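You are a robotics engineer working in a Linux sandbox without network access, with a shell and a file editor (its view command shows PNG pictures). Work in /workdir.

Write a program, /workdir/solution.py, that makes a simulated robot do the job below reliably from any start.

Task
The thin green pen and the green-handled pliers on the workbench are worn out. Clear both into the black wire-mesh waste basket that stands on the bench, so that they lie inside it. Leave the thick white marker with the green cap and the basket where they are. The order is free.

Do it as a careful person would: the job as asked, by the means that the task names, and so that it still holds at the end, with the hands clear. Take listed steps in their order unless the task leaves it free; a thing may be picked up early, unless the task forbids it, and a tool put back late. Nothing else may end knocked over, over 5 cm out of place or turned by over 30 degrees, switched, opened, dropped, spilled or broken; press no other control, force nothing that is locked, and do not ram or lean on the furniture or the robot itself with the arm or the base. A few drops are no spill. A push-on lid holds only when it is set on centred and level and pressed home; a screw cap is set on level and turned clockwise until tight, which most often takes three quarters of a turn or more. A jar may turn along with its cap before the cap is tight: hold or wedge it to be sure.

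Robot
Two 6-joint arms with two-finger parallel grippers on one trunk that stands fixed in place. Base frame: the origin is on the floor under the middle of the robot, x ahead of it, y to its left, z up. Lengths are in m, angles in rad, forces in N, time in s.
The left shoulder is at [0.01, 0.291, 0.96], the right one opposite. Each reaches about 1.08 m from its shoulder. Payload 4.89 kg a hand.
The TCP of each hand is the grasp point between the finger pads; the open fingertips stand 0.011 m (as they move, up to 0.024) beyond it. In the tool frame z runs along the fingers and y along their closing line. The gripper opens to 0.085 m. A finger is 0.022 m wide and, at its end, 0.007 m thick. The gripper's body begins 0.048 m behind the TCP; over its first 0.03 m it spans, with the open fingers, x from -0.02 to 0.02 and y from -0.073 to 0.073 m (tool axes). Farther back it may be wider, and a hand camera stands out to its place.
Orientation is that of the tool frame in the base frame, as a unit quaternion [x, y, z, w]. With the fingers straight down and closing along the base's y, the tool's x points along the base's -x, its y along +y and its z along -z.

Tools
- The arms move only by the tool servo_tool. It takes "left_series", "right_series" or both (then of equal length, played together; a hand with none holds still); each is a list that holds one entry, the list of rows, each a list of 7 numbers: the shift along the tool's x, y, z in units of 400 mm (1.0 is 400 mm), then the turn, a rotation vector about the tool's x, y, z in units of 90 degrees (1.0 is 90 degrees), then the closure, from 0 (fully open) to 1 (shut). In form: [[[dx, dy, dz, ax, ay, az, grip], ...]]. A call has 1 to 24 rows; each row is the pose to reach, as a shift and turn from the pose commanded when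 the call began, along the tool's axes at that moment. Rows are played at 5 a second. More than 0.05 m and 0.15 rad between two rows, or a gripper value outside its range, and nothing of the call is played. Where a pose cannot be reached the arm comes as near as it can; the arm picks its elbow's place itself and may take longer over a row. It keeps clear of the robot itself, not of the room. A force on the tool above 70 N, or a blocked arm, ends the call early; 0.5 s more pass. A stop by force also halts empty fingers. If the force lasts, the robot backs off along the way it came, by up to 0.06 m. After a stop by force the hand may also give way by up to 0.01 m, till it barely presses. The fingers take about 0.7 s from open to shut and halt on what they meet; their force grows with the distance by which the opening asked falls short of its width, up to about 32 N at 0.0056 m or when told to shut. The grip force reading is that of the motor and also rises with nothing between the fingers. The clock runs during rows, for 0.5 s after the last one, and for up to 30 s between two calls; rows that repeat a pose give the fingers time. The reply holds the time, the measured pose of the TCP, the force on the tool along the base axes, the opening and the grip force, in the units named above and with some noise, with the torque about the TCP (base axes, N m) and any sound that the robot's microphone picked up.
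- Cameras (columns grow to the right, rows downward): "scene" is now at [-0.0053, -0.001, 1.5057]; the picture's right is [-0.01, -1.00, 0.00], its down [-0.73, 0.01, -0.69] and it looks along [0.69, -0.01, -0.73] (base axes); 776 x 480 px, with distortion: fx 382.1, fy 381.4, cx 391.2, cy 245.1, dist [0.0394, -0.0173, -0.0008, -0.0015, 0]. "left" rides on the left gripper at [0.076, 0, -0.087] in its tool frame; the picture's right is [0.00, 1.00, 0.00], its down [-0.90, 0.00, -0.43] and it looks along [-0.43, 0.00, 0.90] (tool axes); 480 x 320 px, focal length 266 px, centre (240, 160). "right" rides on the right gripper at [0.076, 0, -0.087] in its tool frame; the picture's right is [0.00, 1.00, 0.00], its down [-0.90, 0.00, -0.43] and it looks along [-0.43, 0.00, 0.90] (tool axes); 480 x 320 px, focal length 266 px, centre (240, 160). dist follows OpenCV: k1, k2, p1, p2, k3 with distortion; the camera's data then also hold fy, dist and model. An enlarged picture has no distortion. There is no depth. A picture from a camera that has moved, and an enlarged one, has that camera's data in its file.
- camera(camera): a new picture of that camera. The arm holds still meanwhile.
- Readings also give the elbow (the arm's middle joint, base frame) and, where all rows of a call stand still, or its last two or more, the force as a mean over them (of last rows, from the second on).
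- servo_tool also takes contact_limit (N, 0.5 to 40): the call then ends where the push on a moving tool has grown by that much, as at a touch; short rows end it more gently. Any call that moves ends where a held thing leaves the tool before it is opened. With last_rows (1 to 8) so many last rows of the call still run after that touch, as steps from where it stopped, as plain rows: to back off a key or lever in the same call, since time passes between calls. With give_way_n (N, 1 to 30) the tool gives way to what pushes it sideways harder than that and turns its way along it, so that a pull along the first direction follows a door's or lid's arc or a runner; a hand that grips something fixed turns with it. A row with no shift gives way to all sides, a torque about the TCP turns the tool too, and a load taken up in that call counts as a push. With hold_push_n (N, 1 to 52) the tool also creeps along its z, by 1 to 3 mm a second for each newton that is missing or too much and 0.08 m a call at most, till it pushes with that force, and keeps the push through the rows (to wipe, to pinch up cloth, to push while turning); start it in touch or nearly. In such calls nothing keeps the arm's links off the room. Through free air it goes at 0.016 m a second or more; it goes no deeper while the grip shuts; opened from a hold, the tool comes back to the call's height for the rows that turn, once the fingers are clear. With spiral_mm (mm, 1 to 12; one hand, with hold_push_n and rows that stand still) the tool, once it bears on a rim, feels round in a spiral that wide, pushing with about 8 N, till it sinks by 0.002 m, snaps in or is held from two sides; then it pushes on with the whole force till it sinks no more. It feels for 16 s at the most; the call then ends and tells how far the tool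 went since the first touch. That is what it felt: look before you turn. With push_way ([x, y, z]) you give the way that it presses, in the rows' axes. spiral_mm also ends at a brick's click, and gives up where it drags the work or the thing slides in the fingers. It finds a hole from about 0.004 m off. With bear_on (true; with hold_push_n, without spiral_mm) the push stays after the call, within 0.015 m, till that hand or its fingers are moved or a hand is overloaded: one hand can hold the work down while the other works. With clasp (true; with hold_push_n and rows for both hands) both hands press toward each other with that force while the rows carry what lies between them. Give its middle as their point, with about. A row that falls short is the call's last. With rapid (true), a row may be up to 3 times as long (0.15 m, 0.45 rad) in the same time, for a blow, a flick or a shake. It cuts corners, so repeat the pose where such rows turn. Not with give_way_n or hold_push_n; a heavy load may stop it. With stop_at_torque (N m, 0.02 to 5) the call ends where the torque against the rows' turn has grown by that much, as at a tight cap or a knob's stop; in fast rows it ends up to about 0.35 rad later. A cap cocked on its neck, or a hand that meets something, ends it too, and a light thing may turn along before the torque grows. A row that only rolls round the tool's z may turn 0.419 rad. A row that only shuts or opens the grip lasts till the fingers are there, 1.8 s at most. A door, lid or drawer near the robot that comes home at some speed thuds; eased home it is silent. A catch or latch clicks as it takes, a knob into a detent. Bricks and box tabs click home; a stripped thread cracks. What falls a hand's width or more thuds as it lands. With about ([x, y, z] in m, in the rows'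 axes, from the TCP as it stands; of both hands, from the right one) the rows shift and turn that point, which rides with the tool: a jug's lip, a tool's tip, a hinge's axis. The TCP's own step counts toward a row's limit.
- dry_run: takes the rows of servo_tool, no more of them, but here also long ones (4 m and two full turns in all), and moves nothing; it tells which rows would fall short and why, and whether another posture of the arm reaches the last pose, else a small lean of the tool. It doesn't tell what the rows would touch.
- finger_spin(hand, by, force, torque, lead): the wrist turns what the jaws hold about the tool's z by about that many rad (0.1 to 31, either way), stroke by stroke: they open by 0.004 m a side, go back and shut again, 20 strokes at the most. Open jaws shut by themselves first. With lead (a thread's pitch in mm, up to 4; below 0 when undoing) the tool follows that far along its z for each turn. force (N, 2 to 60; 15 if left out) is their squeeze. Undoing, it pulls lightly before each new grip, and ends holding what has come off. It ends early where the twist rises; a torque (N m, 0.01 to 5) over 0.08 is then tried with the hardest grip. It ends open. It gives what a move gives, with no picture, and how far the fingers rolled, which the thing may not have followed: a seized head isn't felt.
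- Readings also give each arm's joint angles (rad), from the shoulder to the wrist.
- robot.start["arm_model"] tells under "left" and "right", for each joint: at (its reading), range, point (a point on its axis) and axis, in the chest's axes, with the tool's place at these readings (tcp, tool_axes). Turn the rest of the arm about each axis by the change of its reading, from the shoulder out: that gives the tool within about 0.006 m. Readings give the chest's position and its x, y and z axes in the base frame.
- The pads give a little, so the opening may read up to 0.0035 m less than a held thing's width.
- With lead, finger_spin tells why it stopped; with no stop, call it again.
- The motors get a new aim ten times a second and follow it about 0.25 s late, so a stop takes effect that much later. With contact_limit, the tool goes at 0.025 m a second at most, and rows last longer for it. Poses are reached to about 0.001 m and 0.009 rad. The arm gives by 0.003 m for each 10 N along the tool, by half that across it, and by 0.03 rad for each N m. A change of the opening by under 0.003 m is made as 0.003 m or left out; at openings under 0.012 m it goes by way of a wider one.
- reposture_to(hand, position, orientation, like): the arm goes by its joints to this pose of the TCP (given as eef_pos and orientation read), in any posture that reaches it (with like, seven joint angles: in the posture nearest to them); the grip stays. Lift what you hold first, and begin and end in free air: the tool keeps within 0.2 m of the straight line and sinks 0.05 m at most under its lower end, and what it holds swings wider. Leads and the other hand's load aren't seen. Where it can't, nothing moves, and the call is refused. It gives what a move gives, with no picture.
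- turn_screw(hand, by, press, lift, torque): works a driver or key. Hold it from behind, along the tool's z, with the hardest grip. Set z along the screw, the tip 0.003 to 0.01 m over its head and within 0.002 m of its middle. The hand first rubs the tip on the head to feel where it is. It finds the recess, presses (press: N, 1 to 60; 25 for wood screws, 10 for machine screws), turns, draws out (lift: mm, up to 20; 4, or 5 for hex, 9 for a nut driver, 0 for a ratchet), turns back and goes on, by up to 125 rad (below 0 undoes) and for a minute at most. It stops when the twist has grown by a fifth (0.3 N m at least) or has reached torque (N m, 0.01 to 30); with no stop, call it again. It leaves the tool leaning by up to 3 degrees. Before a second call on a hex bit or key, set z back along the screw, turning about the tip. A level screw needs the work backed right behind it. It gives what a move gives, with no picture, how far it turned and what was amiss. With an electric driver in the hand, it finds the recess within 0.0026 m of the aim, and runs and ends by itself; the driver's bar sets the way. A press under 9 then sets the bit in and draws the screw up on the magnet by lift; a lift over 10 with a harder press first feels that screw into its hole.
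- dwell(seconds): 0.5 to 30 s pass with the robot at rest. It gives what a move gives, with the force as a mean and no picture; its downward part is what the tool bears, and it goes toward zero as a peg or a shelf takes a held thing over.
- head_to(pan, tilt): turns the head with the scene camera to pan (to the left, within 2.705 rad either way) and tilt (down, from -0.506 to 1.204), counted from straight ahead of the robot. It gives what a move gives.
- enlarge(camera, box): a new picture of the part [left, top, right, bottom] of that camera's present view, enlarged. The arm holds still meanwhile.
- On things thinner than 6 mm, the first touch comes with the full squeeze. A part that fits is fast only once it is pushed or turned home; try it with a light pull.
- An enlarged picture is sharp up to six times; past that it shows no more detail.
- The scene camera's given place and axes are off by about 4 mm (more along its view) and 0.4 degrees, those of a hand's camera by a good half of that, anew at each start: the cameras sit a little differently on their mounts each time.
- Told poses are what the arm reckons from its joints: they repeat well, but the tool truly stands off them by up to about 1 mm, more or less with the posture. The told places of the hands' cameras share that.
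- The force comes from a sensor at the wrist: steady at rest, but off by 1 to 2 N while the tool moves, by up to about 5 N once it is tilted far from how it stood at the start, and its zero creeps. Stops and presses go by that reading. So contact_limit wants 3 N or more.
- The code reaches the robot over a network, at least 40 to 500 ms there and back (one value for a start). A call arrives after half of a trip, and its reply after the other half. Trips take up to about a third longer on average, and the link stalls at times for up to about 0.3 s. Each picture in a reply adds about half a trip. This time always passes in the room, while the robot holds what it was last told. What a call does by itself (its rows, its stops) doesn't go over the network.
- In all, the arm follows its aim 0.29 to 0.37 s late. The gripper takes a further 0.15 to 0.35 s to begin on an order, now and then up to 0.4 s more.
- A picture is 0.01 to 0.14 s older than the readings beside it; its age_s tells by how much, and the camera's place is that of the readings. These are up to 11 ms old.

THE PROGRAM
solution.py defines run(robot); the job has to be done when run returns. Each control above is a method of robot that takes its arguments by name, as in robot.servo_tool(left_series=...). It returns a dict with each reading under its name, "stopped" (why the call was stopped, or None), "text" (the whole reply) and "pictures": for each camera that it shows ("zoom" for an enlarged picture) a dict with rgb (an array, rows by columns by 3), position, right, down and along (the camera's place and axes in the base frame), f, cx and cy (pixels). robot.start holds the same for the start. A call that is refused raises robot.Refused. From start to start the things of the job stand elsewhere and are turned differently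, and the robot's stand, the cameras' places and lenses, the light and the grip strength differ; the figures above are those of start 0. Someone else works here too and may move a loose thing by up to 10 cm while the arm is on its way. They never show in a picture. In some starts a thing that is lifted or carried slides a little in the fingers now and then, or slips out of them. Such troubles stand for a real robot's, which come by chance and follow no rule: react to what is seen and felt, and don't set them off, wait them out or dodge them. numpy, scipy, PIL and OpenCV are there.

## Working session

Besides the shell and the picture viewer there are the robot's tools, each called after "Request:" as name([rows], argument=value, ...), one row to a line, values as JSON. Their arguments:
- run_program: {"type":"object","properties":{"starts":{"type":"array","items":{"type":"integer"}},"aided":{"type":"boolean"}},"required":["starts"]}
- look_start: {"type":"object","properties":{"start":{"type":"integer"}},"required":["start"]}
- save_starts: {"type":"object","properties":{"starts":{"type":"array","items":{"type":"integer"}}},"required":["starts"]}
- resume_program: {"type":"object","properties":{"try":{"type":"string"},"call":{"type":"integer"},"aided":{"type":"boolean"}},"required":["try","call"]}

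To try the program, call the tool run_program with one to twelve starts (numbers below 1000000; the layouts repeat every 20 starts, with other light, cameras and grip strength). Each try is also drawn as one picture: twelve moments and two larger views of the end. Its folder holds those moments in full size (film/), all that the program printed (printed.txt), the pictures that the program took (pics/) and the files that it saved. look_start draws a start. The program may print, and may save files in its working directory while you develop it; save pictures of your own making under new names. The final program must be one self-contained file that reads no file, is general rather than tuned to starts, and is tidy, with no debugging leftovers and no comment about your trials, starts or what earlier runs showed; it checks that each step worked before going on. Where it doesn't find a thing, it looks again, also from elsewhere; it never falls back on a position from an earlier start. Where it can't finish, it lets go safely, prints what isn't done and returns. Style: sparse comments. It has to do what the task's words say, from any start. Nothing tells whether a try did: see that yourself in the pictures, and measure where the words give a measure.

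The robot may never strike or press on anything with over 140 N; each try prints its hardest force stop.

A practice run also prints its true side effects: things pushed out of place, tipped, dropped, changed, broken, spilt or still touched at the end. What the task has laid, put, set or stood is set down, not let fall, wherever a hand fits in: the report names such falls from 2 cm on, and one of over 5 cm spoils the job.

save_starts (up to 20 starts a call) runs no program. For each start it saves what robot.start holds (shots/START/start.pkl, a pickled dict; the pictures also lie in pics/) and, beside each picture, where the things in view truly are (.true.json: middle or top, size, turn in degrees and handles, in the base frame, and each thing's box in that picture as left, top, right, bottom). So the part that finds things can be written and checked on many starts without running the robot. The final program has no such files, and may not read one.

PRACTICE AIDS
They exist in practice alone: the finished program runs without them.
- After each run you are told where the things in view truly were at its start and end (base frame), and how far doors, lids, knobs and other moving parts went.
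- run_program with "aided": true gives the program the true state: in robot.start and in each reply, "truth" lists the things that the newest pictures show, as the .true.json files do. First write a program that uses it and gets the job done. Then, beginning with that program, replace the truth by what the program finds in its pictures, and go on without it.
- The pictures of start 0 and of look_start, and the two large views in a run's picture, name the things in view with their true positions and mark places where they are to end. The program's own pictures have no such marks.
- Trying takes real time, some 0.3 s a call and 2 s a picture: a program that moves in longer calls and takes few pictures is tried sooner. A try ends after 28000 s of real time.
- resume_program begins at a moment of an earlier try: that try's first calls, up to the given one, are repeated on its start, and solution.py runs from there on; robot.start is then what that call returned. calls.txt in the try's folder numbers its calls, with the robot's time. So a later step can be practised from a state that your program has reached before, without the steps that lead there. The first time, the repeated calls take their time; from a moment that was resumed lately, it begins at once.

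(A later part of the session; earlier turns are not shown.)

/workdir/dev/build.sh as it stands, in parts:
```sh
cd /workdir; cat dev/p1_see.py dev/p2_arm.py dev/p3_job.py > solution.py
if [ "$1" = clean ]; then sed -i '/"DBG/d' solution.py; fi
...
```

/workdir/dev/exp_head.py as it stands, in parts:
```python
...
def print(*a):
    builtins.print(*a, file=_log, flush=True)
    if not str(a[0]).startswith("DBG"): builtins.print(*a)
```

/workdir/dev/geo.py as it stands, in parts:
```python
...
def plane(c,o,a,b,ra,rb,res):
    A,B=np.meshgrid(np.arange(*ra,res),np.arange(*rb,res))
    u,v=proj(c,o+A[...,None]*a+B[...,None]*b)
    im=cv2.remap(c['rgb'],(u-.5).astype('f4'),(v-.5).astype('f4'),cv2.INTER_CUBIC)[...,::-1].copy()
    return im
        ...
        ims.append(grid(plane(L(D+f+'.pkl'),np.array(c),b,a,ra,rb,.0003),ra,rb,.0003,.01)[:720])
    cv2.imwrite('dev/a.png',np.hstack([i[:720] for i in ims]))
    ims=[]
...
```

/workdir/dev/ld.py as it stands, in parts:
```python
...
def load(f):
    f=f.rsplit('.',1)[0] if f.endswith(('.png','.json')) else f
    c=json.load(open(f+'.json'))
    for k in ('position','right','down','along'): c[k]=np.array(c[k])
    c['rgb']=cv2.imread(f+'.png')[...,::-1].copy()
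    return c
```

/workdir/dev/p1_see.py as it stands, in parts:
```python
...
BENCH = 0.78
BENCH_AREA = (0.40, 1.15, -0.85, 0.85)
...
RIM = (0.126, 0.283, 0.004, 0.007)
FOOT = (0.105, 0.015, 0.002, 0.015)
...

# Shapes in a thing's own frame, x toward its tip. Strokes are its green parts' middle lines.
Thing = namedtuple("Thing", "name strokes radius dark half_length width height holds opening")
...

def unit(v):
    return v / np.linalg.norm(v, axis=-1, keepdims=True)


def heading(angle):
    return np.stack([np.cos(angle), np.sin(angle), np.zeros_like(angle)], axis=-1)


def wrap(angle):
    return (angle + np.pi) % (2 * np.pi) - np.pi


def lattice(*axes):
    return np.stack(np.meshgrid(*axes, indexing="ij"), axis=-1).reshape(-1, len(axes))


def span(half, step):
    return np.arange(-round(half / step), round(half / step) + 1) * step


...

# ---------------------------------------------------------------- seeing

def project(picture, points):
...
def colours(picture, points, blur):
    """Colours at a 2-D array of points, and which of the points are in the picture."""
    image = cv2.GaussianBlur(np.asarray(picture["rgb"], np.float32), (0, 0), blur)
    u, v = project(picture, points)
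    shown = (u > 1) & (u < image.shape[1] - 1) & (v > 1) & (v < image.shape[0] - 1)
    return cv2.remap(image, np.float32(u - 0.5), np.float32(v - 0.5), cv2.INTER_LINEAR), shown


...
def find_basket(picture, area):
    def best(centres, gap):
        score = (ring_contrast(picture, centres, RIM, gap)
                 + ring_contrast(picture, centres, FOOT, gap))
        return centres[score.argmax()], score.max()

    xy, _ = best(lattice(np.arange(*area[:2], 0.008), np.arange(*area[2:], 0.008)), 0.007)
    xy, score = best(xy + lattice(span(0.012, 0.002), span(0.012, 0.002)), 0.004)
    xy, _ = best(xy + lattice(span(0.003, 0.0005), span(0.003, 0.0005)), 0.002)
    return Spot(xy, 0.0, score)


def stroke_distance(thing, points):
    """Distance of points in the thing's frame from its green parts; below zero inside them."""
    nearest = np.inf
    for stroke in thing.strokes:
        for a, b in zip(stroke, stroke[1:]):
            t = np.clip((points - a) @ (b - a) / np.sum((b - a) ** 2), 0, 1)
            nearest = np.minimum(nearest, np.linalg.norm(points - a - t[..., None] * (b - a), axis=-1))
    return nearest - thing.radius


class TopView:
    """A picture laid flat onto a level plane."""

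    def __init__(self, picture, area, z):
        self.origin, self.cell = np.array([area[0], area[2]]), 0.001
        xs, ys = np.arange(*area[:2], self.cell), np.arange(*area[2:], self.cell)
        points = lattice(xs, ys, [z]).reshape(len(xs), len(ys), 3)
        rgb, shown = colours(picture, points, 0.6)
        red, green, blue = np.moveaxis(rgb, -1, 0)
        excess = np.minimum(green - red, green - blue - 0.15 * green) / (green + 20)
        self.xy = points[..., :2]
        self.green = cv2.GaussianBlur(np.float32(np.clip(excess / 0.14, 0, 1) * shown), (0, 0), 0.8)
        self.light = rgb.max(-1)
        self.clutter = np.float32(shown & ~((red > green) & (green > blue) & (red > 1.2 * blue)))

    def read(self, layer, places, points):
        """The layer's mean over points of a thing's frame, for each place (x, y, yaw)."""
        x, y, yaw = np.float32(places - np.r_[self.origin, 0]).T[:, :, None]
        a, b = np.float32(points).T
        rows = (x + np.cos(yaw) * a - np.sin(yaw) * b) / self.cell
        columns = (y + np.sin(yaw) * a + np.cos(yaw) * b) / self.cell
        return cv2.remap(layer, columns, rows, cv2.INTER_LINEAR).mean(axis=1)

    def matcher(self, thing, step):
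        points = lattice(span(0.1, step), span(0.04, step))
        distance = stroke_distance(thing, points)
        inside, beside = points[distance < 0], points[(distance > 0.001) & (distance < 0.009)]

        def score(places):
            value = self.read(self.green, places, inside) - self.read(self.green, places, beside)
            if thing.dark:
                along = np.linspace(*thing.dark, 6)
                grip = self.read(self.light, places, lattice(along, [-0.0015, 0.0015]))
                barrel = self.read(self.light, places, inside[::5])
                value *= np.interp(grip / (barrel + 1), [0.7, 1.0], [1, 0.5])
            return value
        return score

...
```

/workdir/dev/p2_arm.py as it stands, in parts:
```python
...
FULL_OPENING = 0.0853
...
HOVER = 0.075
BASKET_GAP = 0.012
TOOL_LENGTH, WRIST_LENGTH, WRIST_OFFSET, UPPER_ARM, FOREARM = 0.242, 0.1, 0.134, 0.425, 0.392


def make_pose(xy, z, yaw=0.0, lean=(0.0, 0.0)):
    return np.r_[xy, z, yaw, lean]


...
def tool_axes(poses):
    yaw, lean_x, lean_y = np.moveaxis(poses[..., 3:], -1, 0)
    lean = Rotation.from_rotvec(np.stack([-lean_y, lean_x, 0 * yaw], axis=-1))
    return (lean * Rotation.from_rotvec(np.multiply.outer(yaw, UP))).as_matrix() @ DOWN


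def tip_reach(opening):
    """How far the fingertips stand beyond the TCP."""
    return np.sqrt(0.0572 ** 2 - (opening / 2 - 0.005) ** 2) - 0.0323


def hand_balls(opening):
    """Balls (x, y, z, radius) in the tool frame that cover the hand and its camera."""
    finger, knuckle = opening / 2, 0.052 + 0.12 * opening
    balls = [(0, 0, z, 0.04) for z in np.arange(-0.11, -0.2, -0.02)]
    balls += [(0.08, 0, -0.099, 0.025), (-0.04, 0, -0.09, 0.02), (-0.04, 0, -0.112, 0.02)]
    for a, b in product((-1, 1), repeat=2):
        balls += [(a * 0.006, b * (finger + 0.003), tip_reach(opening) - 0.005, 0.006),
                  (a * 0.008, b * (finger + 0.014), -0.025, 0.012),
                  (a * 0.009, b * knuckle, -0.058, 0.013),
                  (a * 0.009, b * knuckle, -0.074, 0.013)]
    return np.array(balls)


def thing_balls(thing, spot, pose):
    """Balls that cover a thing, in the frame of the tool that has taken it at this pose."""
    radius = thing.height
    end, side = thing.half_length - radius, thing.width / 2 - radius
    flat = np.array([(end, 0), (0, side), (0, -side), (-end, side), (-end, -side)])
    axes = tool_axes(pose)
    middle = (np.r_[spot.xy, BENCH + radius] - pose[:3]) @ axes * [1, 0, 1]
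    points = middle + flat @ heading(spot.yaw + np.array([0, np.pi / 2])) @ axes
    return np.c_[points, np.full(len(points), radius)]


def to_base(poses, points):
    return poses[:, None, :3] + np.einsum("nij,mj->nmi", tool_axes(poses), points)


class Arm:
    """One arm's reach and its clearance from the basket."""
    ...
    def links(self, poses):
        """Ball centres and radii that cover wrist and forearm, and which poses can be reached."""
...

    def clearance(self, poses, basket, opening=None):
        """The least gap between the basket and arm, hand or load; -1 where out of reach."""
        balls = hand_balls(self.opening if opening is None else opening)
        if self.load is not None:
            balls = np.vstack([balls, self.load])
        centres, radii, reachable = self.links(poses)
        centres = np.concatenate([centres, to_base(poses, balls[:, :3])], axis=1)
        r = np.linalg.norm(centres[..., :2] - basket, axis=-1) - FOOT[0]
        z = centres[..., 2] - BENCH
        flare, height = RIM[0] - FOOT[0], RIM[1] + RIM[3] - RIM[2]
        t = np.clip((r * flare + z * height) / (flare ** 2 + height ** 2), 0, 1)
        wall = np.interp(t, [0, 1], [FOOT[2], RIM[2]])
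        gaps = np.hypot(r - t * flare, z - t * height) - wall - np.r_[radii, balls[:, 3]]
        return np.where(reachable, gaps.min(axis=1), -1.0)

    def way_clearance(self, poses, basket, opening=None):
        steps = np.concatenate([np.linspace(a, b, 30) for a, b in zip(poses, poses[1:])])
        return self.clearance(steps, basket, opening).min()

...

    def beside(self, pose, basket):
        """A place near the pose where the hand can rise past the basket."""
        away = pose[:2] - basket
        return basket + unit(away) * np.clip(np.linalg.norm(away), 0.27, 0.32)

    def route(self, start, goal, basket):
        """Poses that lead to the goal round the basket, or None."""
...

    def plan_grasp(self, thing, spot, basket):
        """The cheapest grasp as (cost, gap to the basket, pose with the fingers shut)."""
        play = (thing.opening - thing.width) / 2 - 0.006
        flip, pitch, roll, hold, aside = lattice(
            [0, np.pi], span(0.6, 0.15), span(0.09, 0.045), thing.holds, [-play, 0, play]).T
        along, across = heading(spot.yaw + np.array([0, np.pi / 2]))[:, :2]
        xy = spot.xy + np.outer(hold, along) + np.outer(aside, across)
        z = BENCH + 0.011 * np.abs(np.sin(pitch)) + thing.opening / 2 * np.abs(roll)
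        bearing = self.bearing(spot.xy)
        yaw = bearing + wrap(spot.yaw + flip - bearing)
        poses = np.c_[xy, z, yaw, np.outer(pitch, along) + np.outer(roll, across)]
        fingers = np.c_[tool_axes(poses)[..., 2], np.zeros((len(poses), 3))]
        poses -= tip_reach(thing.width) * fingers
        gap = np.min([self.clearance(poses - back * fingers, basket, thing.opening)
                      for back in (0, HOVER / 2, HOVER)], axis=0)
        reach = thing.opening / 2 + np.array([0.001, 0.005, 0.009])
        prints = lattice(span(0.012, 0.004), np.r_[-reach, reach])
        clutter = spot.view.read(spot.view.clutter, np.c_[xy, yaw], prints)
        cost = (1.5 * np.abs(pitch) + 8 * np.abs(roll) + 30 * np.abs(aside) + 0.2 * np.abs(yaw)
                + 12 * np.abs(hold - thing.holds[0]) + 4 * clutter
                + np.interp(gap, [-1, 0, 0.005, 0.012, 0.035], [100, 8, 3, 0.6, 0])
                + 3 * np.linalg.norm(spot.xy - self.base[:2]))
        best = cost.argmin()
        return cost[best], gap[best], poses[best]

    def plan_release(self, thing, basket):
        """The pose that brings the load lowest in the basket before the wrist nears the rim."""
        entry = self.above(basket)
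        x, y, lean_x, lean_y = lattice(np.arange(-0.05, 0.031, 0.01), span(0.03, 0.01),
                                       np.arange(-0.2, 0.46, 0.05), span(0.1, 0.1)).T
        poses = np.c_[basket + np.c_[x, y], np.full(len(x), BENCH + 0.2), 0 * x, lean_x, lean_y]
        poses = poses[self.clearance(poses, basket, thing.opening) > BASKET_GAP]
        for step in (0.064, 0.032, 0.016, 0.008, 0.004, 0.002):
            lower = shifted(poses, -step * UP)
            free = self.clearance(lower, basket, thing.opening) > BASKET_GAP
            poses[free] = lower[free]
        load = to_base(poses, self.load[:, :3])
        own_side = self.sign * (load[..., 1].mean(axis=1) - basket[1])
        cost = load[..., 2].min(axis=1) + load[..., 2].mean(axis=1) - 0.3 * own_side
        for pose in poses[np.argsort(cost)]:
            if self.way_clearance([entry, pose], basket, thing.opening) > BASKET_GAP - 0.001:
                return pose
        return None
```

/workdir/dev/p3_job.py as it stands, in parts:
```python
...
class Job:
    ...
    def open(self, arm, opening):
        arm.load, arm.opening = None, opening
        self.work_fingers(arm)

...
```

```bash
cd /workdir && cp -r dev dev_old && python3 - <<'E'
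s=open('dev/p1_see.py').read()
a=s.index("# Shapes in a thing's own frame"); b=s.index("def unit(v)")
s=s[:a]+'''# Shapes are in a thing's own frame, x toward its tip. Strokes are its green parts' middle lines,
# spreads the angles by which its handles may lie open. Only a firm grip is fit for carrying.
Thing = namedtuple("Thing", "name strokes radius dark spreads half_length width height grips")
Grip = namedtuple("Grip", "x y width firm")
HANDLE = np.array([[-0.074, 0.0195], [-0.045, 0.020], [-0.020, 0.019], [0.012, 0.0145]])
PIVOT = 0.054
PLIERS = Thing("pliers", np.array([HANDLE, HANDLE * [1, -1]]), radius=0.0063, dark=None,
               spreads=(0.0, 0.08, 0.16, 0.24), half_length=0.086, width=0.049, height=0.008,
               grips=(Grip(0.004, 0, 0.049, True), Grip(-0.012, 0, 0.052, True),
                      Grip(0.024, 0, 0.042, False), Grip(0.066, 0, 0.022, False),
                      Grip(-0.062, 0.02, 0.013, False), Grip(-0.062, -0.02, 0.013, False)))
PEN = Thing("pen", np.array([[[-0.0595, 0.0], [0.0145, 0.0]]]), radius=0.0048, dark=(0.024, 0.048),
            spreads=(0.0,), half_length=0.071, width=0.010, height=0.005,
            grips=tuple(Grip(x, 0, 0.010, abs(x) < 0.04)
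                        for x in (0.002, 0.02, 0.036, -0.03, 0.052, -0.058)))

THING_SEEN = 0.55
BASKET_SEEN = 0.36

Spot = namedtuple("Spot", "xy score yaw spread view", defaults=[0.0, 0.0, None])


'''+s[b:]
s=s.replace("return Spot(xy, 0.0, score)","return Spot(xy, score)")
s=s.replace('''def wrap(angle):''','''def plane_axes(yaw):
    return heading(yaw + np.array([0, np.pi / 2]))[:, :2]


def wrap(angle):''')
a=s.index("def stroke_distance"); b=s.index("class TopView")
s=s[:a]+'''def hinged(points, spread):
    """Where points on the handles are when these are swung open."""
    x, y = np.moveaxis(np.asarray(points, float), -1, 0)
    swung = PIVOT + (x - PIVOT + 1j * y) * np.exp(-1j * spread * np.sign(y))
    return np.stack([swung.real, swung.imag], axis=-1)


def stroke_distance(thing, spread, points):
    """Distance of points in the thing's frame from its green parts; below zero inside them."""
    nearest = np.inf
    for stroke in hinged(thing.strokes, spread):
        for a, b in zip(stroke, stroke[1:]):
            t = np.clip((points - a) @ (b - a) / np.sum((b - a) ** 2), 0, 1)
            nearest = np.minimum(nearest, np.linalg.norm(points - a - np.outer(t, b - a), axis=-1))
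    return nearest - thing.radius


'''+s[b:]
a=s.index("    def matcher(")
s=s[:a]+'''    def matcher(self, thing, spread, step):
        points = lattice(span(0.1, step), span(0.07, step))
        distance = stroke_distance(thing, spread, points)
        inside, beside = points[distance < 0], points[(distance > 0.001) & (distance < 0.009)]

        def best_of(places):
            score = self.read(self.green, places, inside) - self.read(self.green, places, beside)
            if thing.dark:
                along = np.linspace(*thing.dark, 6)
                sleeve = self.read(self.light, places, lattice(along, [-0.0015, 0.0015]))
                barrel = self.read(self.light, places, inside[::5])
                score *= np.interp(sleeve / (barrel + 1), [0.7, 1.0], [1, 0.5])
            place = places[score.argmax()]
            return Spot(place[:2], score.max(), wrap(place[2]), spread, self)
        return best_of

    def fit(self, thing):
        seeds = self.xy[::3, ::3][self.green[::3, ::3] > 0.5]
        seeds = seeds[::1 + len(seeds) // 2000]
        if not len(seeds):
            return Spot(self.origin, 0.0)
        guesses = []
        for spread in thing.spreads:
            best_of = self.matcher(thing, spread, 0.004)
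            anchor = hinged(thing.strokes[0], spread).mean(axis=0)
            guesses += [best_of(np.c_[seeds - anchor @ plane_axes(yaw), np.full(len(seeds), yaw)])
                        for yaw in np.radians(np.arange(0, 360, 5))]
        guesses.sort(key=lambda spot: spot.score)
        return best(self.refine(thing, spot) for spot in guesses[-5:])

    def refine(self, thing, spot):
        for step, turn in ((0.0015, 0.02), (0.0005, 0.007)):
            shifts = span(3 * step, step)
            places = np.r_[spot.xy, spot.yaw] + lattice(shifts, shifts, span(3 * turn, turn))
            spreads = np.clip(spot.spread + 1.5 * span(turn, turn), 0, thing.spreads[-1])
            spot = best(self.matcher(thing, spread, 0.0015)(places) for spread in set(spreads))
        return spot

    def erase(self, thing, spot):
        green = self.green > 0
        points = (self.xy[green] - spot.xy) @ plane_axes(spot.yaw).T
        self.green[green] *= stroke_distance(thing, spot.spread, points) > 0.002


def find_thing(picture, thing, area):
    view = TopView(picture, area, BENCH + thing.height)
    if thing is PEN:
        # One handle of the pliers looks much like the pen's barrel.
        pliers = view.fit(PLIERS)
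        if pliers.score > THING_SEEN:
            view.erase(PLIERS, pliers)
    return view.fit(thing)
'''
s=s.replace('''# ---------------------------------------------------------------- seeing
''','''def best(spots):
    return max(spots, key=lambda spot: spot.score)


# ---------------------------------------------------------------- seeing
''')
s=s.replace("def best(centres, gap):","def best_of(centres, gap):").replace("xy, _ = best(","xy, _ = best_of(").replace("xy, score = best(","xy, score = best_of(")
open('dev/p1_see.py','w').write(s)
E
cat > /tmp/b.py <<'E'
import sys,glob,time; sys.path.insert(0,'dev')
from p1_see import *; from ld import load
for f in sorted(glob.glob('runs/006_start3/pics/*_zoom.png')+glob.glob('runs/006_start3/pics/*_left.png'))[1:24]:
    p=load(f); o=f[-14:]
    for th in (PLIERS,PEN):
        t=time.time(); r=find_thing(p,th,BENCH_AREA); o+=f" | {th.name} {r.score:.2f} {r.xy.round(3)} {r.yaw:.2f} {r.spread:.3f} {time.time()-t:.1f}s"
    print(o)
E
python3 /tmp/b.py; nproc
```

```text
s/011_zoom.png | pliers 0.30 [ 0.593 -0.454] -1.45 0.030 1.6s | pen 0.59 [ 0.613 -0.406] 1.59 0.000 1.2s
s/012_zoom.png | pliers 0.37 [0.617 0.413] 1.09 0.000 1.1s | pen 0.60 [0.636 0.41 ] 1.15 0.000 1.6s
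s/013_zoom.png | pliers 0.87 [0.625 0.447] 1.20 0.000 1.1s | pen 0.43 [1.042 0.462] -2.91 0.000 1.2s
s/018_left.png | pliers 0.77 [0.633 0.45 ] 1.22 0.011 0.7s | pen 0.09 [0.593 0.373] 2.93 0.000 0.8s
s/019_left.png | pliers 0.77 [0.633 0.45 ] 1.22 0.011 0.8s | pen 0.10 [0.596 0.376] 2.74 0.000 1.0s
s/036_zoom.png | pliers 0.30 [ 0.593 -0.454] -1.45 0.030 1.2s | pen 0.58 [ 0.613 -0.406] 1.59 0.000 1.4s
s/037_zoom.png | pliers 0.62 [0.639 0.381] 0.56 0.199 1.5s | pen 0.44 [1.042 0.462] -2.93 0.000 1.6s
s/038_zoom.png | pliers 0.79 [0.638 0.383] 0.54 0.221 1.4s | pen 0.43 [1.042 0.462] -2.91 0.000 1.4s
s/040_left.png | pliers 0.74 [0.645 0.383] 0.52 0.229 1.1s | pen 0.36 [1.107 0.463] 0.03 0.000 1.2s
s/041_left.png | pliers 0.74 [0.645 0.384] 0.53 0.229 1.2s | pen 0.36 [1.107 0.464] 0.03 0.000 1.6s
s/044_left.png | pliers 0.24 [1.07  0.478] -0.08 0.000 1.4s | pen 0.35 [1.102 0.464] -0.02 0.000 1.9s
s/045_left.png | pliers 0.24 [1.07  0.478] -0.08 0.000 1.3s | pen 0.34 [1.102 0.464] 0.00 0.000 1.2s
s/048_left.png | pliers 0.29 [1.073 0.48 ] 0.06 0.000 1.2s | pen 0.39 [ 0.937 -0.185] 1.60 0.000 1.2s
s/049_left.png | pliers 0.28 [1.073 0.48 ] 0.06 0.000 1.1s | pen 0.39 [ 0.937 -0.185] 1.60 0.000 1.3s
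s/051_left.png | pliers 0.81 [0.646 0.386] 0.54 0.229 1.0s | pen 0.37 [ 0.942 -0.188] 1.57 0.000 1.3s
s/052_left.png | pliers 0.81 [0.646 0.386] 0.54 0.229 1.2s | pen 0.37 [ 0.942 -0.183] 1.57 0.000 1.3s
s/075_zoom.png | pliers 0.30 [ 0.593 -0.454] -1.45 0.030 1.3s | pen 0.59 [ 0.613 -0.406] 1.59 0.000 1.4s
s/076_zoom.png | pliers 0.62 [0.639 0.382] 0.56 0.199 1.6s | pen 0.44 [1.042 0.462] -2.94 0.000 1.8s
s/077_zoom.png | pliers 0.80 [0.638 0.383] 0.54 0.221 1.3s | pen 0.43 [1.042 0.462] -2.92 0.000 1.5s
s/082_left.png | pliers 0.67 [0.643 0.382] 0.54 0.240 0.8s | pen 0.08 [0.669 0.352] 0.81 0.000 0.7s
s/083_left.png | pliers 0.67 [0.643 0.382] 0.54 0.240 0.6s | pen 0.09 [0.669 0.352] 0.81 0.000 0.7s
s/098_left.png | pliers 0.34 [ 1.068 -0.07 ] 0.05 0.061 2.0s | pen 0.48 [ 1.144 -0.269] 1.58 0.000 2.2s
s/099_left.png | pliers 0.34 [ 1.068 -0.069] 0.07 0.061 1.9s | pen 0.46 [ 0.732 -0.481] 2.66 0.000 1.8s
2
```

```bash
cd /workdir && cat > /tmp/c.py <<'E'
import sys,glob,time,pickle; sys.path.insert(0,'dev')
from p1_see import *; from ld import load
from geo import plane
from multiprocessing import Pool
def job(f):
    p=load(f); v=TopView(p,BENCH_AREA,BENCH+.005); r=v.fit(PEN)
    if r.score<0.4: return None
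    im=plane(p,np.r_[r.xy,.785],heading(r.yaw),heading(r.yaw+np.pi/2),(-.085,.085),(-.02,.02),.0005)
    cv2.putText(im,f"{f[5:].replace('/pics','').replace('start','')[:-4]} {r.score:.2f}",(2,10),0,.4,(0,255,255))
    return im[:80,:340]
fs=sorted(glob.glob('runs/006_*/pics/*_zoom.png')+glob.glob('runs/006_*/pics/*_right.png')[::2]+glob.glob('runs/006_*/pics/*_left.png')[::6])[::2]
print(len(fs))
with Pool(2) as P: ims=[i for i in P.map(job,fs) if i is not None]
while len(ims)%5: ims.append(ims[0]*0)
cv2.imwrite('dev/a.png',np.vstack([np.hstack(ims[i:i+5]) for i in range(0,len(ims),5)]))
E
time python3 /tmp/c.py
```

```text
74
real	0m16.743s
user	0m28.720s
sys	0m2.039s
```

View /workdir/dev/a.png

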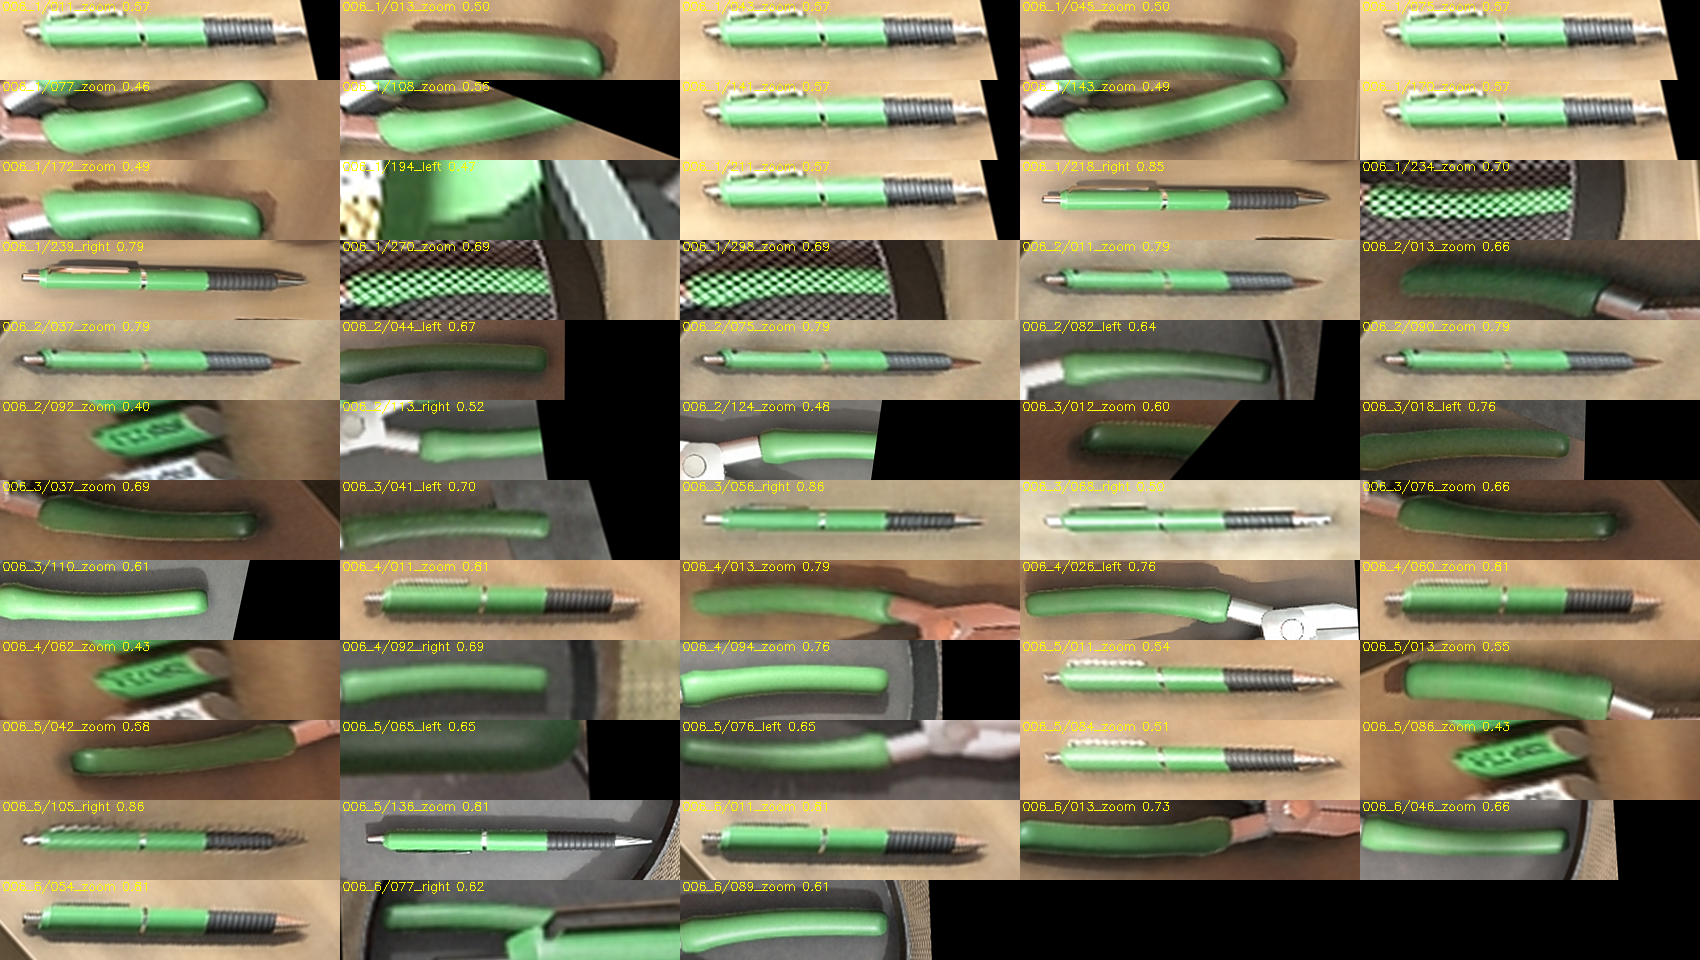

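```bash
cd /workdir && python3 - <<'E'
s=open('dev/p1_see.py').read()
s=s.replace('''                along = np.linspace(*thing.dark, 6)
                sleeve = self.read(self.light, places, lattice(along, [-0.0015, 0.0015]))
                barrel = self.read(self.light, places, inside[::5])
                score *= np.interp(sleeve / (barrel + 1), [0.7, 1.0], [1, 0.5])
''','''                left, sleeve, right = (
                    self.read(self.light, places, lattice(np.linspace(*thing.sleeve, 8), [y])) + 5
                    for y in (0.009, 0, -0.009))
                score *= np.interp(sleeve / np.maximum(left, right), [0.75, 0.95], [1, 0.5])
''').replace("if thing.dark:","if thing.sleeve:").replace("radius dark spreads","radius sleeve spreads").replace("dark=None","sleeve=None").replace("dark=(0.024, 0.048)","sleeve=(0.024, 0.048)")
s=s.replace('''        excess = np.minimum(green - red, green - blue - 0.15 * green) / (green + 20)
''','''        excess = np.minimum(green - red, green - 1.5 * blue + 0.5 * red) / (green + 20) - 0.03
''').replace("excess / 0.14","excess / 0.12")
open('dev/p1_see.py','w').write(s)
E
python3 /tmp/c.py
```

```text
74
```

View /workdir/dev/a.png

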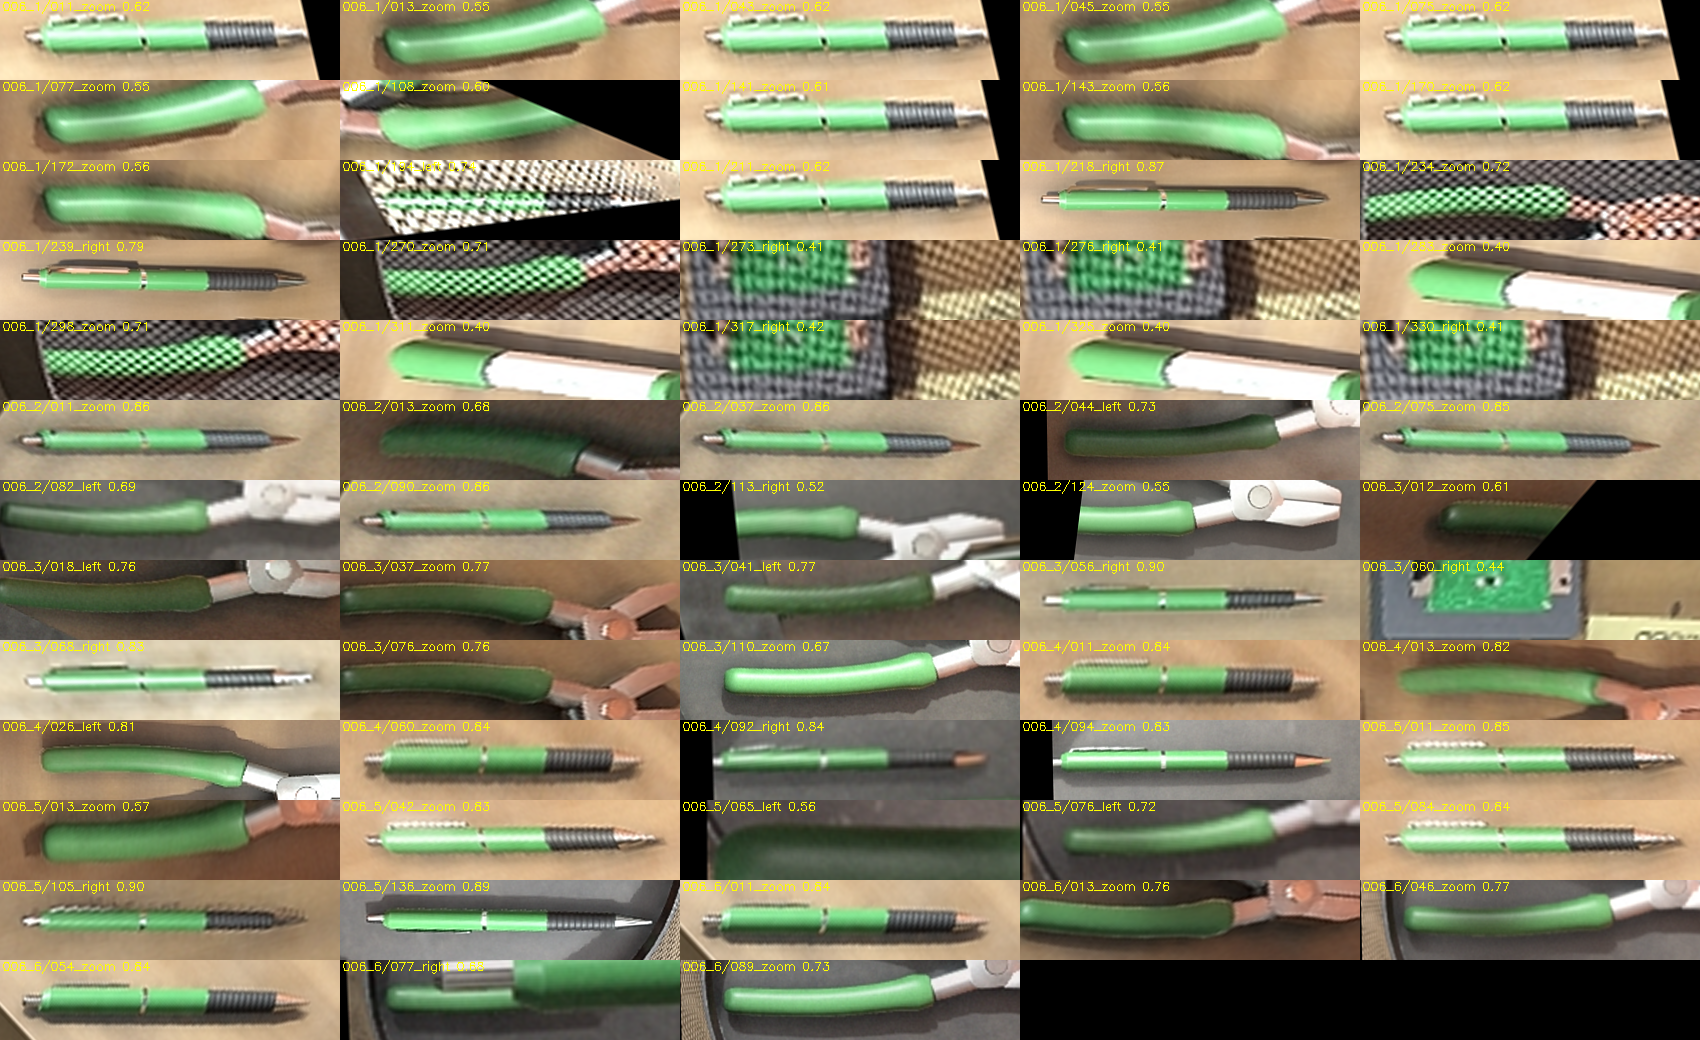

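```bash
cd /workdir && python3 - <<'E'
s=open('dev/p1_see.py').read()
s=s.replace('''                left, sleeve, right = (
                    self.read(self.light, places, lattice(np.linspace(*thing.sleeve, 8), [y])) + 5
                    for y in (0.009, 0, -0.009))
                score *= np.interp(sleeve / np.maximum(left, right), [0.75, 0.95], [1, 0.5])
''','''                along = np.linspace(*thing.sleeve, 8)
                left, sleeve, right = (self.read(self.light, places, lattice(along, [y]))
                                       for y in (0.009, 0, -0.009))
                barrel = self.read(self.light, places, inside[::5])
                shade = (sleeve + 5) / (np.minimum(barrel, np.maximum(left, right)) + 5)
                score *= np.interp(shade, [0.75, 0.95], [1, 0.5])
''')
s=s.replace('''    """A picture laid flat onto a level plane."""

    def __init__(self, picture, area, z):''','''    """A picture and its close-ups, laid flat onto a level plane."""

    def __init__(self, pictures, area, z):''')
s=s.replace('''        rgb, shown = colours(picture, points, 0.6)
        red,''','''        rgb, shown = np.full(points.shape, 128, np.float32), np.zeros(points.shape[:2], bool)
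        for picture in pictures:
            patch, covered = colours(picture, points, 0.6)
            rgb[covered] = patch[covered]
            shown |= covered
        red,''')
s=s.replace("cv2.GaussianBlur(np.float32(np.clip(excess / 0.12, 0, 1) * shown), (0, 0), 0.8)","cv2.GaussianBlur(np.clip(excess / 0.12, 0, 1), (0, 0), 0.8)")
s=s.replace('''def find_thing(picture, thing, area):
    view = TopView(picture,''','''def find_thing(pictures, thing, area):
    view = TopView(pictures,''')
open('dev/p1_see.py','w').write(s)

s=open('dev/p2_arm.py').read()
s=s.replace('''TOOL_LENGTH, WRIST''','''MOST_LEAN_TO_CARRY = 0.62
TOOL_LENGTH, WRIST''',1)
s=s.replace('''

def make_pose(''','''
Grasp = namedtuple("Grasp", "cost gap pose width opening firm")


def make_pose(''',1)
s=s.replace('''def tip_reach(''','''def drawn_back(poses, distance):
    fingers = tool_axes(poses)[..., 2]
    return poses - distance * np.concatenate([fingers, 0 * fingers], axis=-1)


def tip_reach(''',1)
a=s.index("def hand_balls"); b=s.index("def thing_balls")
s=s[:a]+'''def body_balls(opening):
    """Balls (x, y, z, radius) in the tool frame that cover the gripper's body and its camera."""
    knuckle = 0.052 + 0.12 * opening
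    return np.vstack([lattice([0], [0], np.arange(-0.11, -0.2, -0.02), [0.04]),
                      lattice([-0.009, 0.009], [-knuckle, knuckle], [-0.058, -0.074], [0.013]),
                      (0.08, 0, -0.099, 0.025), (-0.04, 0, -0.09, 0.02), (-0.04, 0, -0.112, 0.02)])


def finger_balls(opening):
    tip, root = opening / 2 + 0.003, opening / 2 + 0.014
    return np.vstack([lattice([-0.006, 0.006], [-tip, tip], [tip_reach(opening) - 0.005], [0.006]),
                      lattice([-0.008, 0.008], [-root, root], [-0.025], [0.012])])


'''+s[b:]
a=s.index("    def clearance("); b=s.index("    def way_clearance")
s=s[:a]+'''    def clearance(self, poses, basket, opening=None):
        """The least gap of arm, hand or load to the basket or to flat things; -1 out of reach."""
        opening = opening or self.opening
        low = np.vstack([finger_balls(opening), *([] if self.load is None else self.load)])
        balls = np.vstack([body_balls(opening), low])
        centres, radii, reachable = self.links(poses)
        centres = np.concatenate([centres, to_base(poses, balls[:, :3])], axis=1)
        radii = np.r_[radii, balls[:, 3]]
        r = np.linalg.norm(centres[..., :2] - basket, axis=-1) - FOOT[0]
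        z = centres[..., 2] - BENCH
        flare, height = RIM[0] - FOOT[0], RIM[1] + RIM[3] - RIM[2]
        t = np.clip((r * flare + z * height) / (flare ** 2 + height ** 2), 0, 1)
        wall = np.interp(t, [0, 1], [FOOT[2], RIM[2]])
        to_basket = np.hypot(r - t * flare, z - t * height) - wall - radii
        to_bench = (z - radii - FLAT_THINGS)[:, :-len(low)]
        return np.where(reachable, np.c_[to_basket, to_bench].min(axis=1), -1.0)

'''+s[b:]
s=s.replace("BASKET_GAP = 0.012\n","BASKET_GAP = 0.012\nFLAT_THINGS = 0.015\n")
a=s.index("    def plan_grasp("); b=s.index("    def plan_release")
s=s[:a]+'''    def plan_grasp(self, thing, spot, basket):
        return min((self.plan_grip(thing, grip, spot, basket) for grip in thing.grips),
                   key=lambda grasp: grasp.cost)

    def plan_grip(self, thing, grip, spot, basket):
        """The cheapest way to take this grip; the pose is the one with the fingers shut."""
        width = grip.width + (0 if grip.y else 3.1 * spot.spread * (abs(grip.x - PIVOT) + 0.011))
        opening = min(width + 0.023, FULL_OPENING)
        play = (opening - width) / 2 - 0.005
        flip, pitch, roll, aside = lattice(
            [0, np.pi], span(1.05, 0.15), span(0.09, 0.045), [-play, 0, play]).T
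        direction = spot.yaw - np.sign(grip.y) * spot.spread
        along, across = plane_axes(direction)
        xy = spot.xy + hinged(grip[:2], spot.spread) @ plane_axes(spot.yaw) + np.outer(aside, across)
        z = BENCH + 0.011 * np.abs(np.sin(pitch)) + opening / 2 * np.abs(roll)
        bearing = self.bearing(spot.xy)
        yaw = bearing + wrap(direction + flip - bearing)
        poses = drawn_back(np.c_[xy, z, yaw, np.outer(pitch, along) + np.outer(roll, across)],
                           tip_reach(grip.width))
        gap = np.min([self.clearance(drawn_back(poses, back), basket, opening)
                      for back in (0, HOVER / 2, HOVER)], axis=0) - (play < 0)
        reach = opening / 2 + np.array([0.001, 0.005, 0.009])
        prints = lattice(span(0.012, 0.004), np.r_[-reach, reach])
        clutter = spot.view.read(spot.view.clutter, np.c_[xy, yaw], prints)
        firm = grip.firm & (np.abs(pitch) < MOST_LEAN_TO_CARRY)
        cost = (1.5 * np.abs(pitch) + 8 * np.abs(roll) + 30 * np.abs(aside) + 0.2 * np.abs(yaw)
                + 12 * abs(grip.x - thing.grips[0].x) + 4 * clutter + 5 * ~firm
                + np.interp(gap, [-1, 0, 0.005, 0.012, 0.035], [1000, 12, 3, 0.6, 0])
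                + 3 * np.linalg.norm(spot.xy - self.base[:2]))
        i = cost.argmin()
        return Grasp(cost[i], gap[i], poses[i], grip.width, opening, firm[i])

'''+s[b:]
s=s.replace("def plan_release(self, thing, basket)","def plan_release(self, basket)").replace(", basket, thing.opening)",", basket)")
s=s.replace('''    def way_clearance(self, poses, basket, opening=None):''','''    def way_clearance(self, poses, basket):''').replace("self.clearance(steps, basket, opening).min()","self.clearance(steps, basket).min()")
open('dev/p2_arm.py','w').write(s)
E
cat dev/p1_see.py dev/p2_arm.py > /tmp/pl.py
cat > dev/t3.py <<'E'
import sys,json,pickle,time; sys.path.insert(0,'/tmp')
from pl import *
from collections import Counter
np.set_printoptions(suppress=True,linewidth=200)
rng=np.random.default_rng(0)
s=pickle.load(open(f'shots/0/start.pkl','rb')); v=TopView([s['pictures']['scene']],(0,.01,0,.01),.78)
arms=[Arm(s,k) for k in ('left','right')]
im=np.full((800,1600,3),255,np.uint8)
for k,th in enumerate((PEN,PLIERS)):
    gaps=[];C=Counter()
    while len(gaps)<150:
        b=np.array([rng.uniform(.67,.77),rng.uniform(-.05,.05)])
        az=rng.choice([-1,1])*np.pi/2+rng.normal()*.45; r=rng.uniform(.11,.2); y=rng.uniform(-np.pi,np.pi)
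        xy=b+r*heading(np.array(az))[:2]
        xs=np.linspace(-th.half_length,th.half_length,20); w=np.interp(xs,[0,.03,.086],[th.width/2,min(.013,th.width/2),.004])
        P=xy+np.r_[np.c_[xs,w],np.c_[xs,-w]]@plane_axes(y)
        if np.linalg.norm(P-b,axis=1).min()<.107 or xy[0]<b[0]-.12: continue
        sp=Spot(xy,1,y,0,v); t=time.time()
        g,a=min(((a.plan_grasp(th,sp,b),a) for a in arms),key=lambda e:e[0].cost); dt=time.time()-t
        a.opening=g.opening
        w=a.route(a.rest,drawn_back(g.pose,HOVER),b)
        gaps.append(g.gap); C[(g.width,bool(g.firm),w is not None, g.gap>0)]+=1
        px=lambda p:(int(400+800*k-(p[1]-b[1])*1400),int(400-(p[0]-b[0])*1400))
        col=(0,0,255) if g.gap<0 else (0,160,0) if g.firm else (255,0,0)
        cv2.arrowedLine(im,px(xy-th.half_length*plane_axes(y)[0]),px(xy+th.half_length*plane_axes(y)[0]),col,2 if g.gap<0 else 1,tipLength=.05); cv2.circle(im,px(b),150,(0,0,0))
    gaps=np.array(gaps); print(th.name,[(t,(gaps>t).mean().round(2)) for t in (-.006,-.003,0,.003)],C,dt)
cv2.imwrite('dev/a.png',im)
E
python3 dev/t3.py
```

```text
pen [(-0.006, np.float64(0.97)), (-0.003, np.float64(0.97)), (0, np.float64(0.95)), (0.003, np.float64(0.95))] Counter({(0.01, True, True, np.True_): 134, (0.01, False, True, np.True_): 9, (0.01, False, True, np.False_): 3, (0.01, True, True, np.False_): 3, (0.01, True, False, np.False_): 1}) 0.20553088188171387
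pliers [(-0.006, np.float64(0.99)), (-0.003, np.float64(0.99)), (0, np.float64(0.99)), (0.003, np.float64(0.99))] Counter({(0.049, True, True, np.True_): 62, (0.052, True, True, np.True_): 48, (0.013, False, True, np.True_): 27, (0.022, False, True, np.True_): 12, (0.013, False, False, np.False_): 1}) 0.16052770614624023
```

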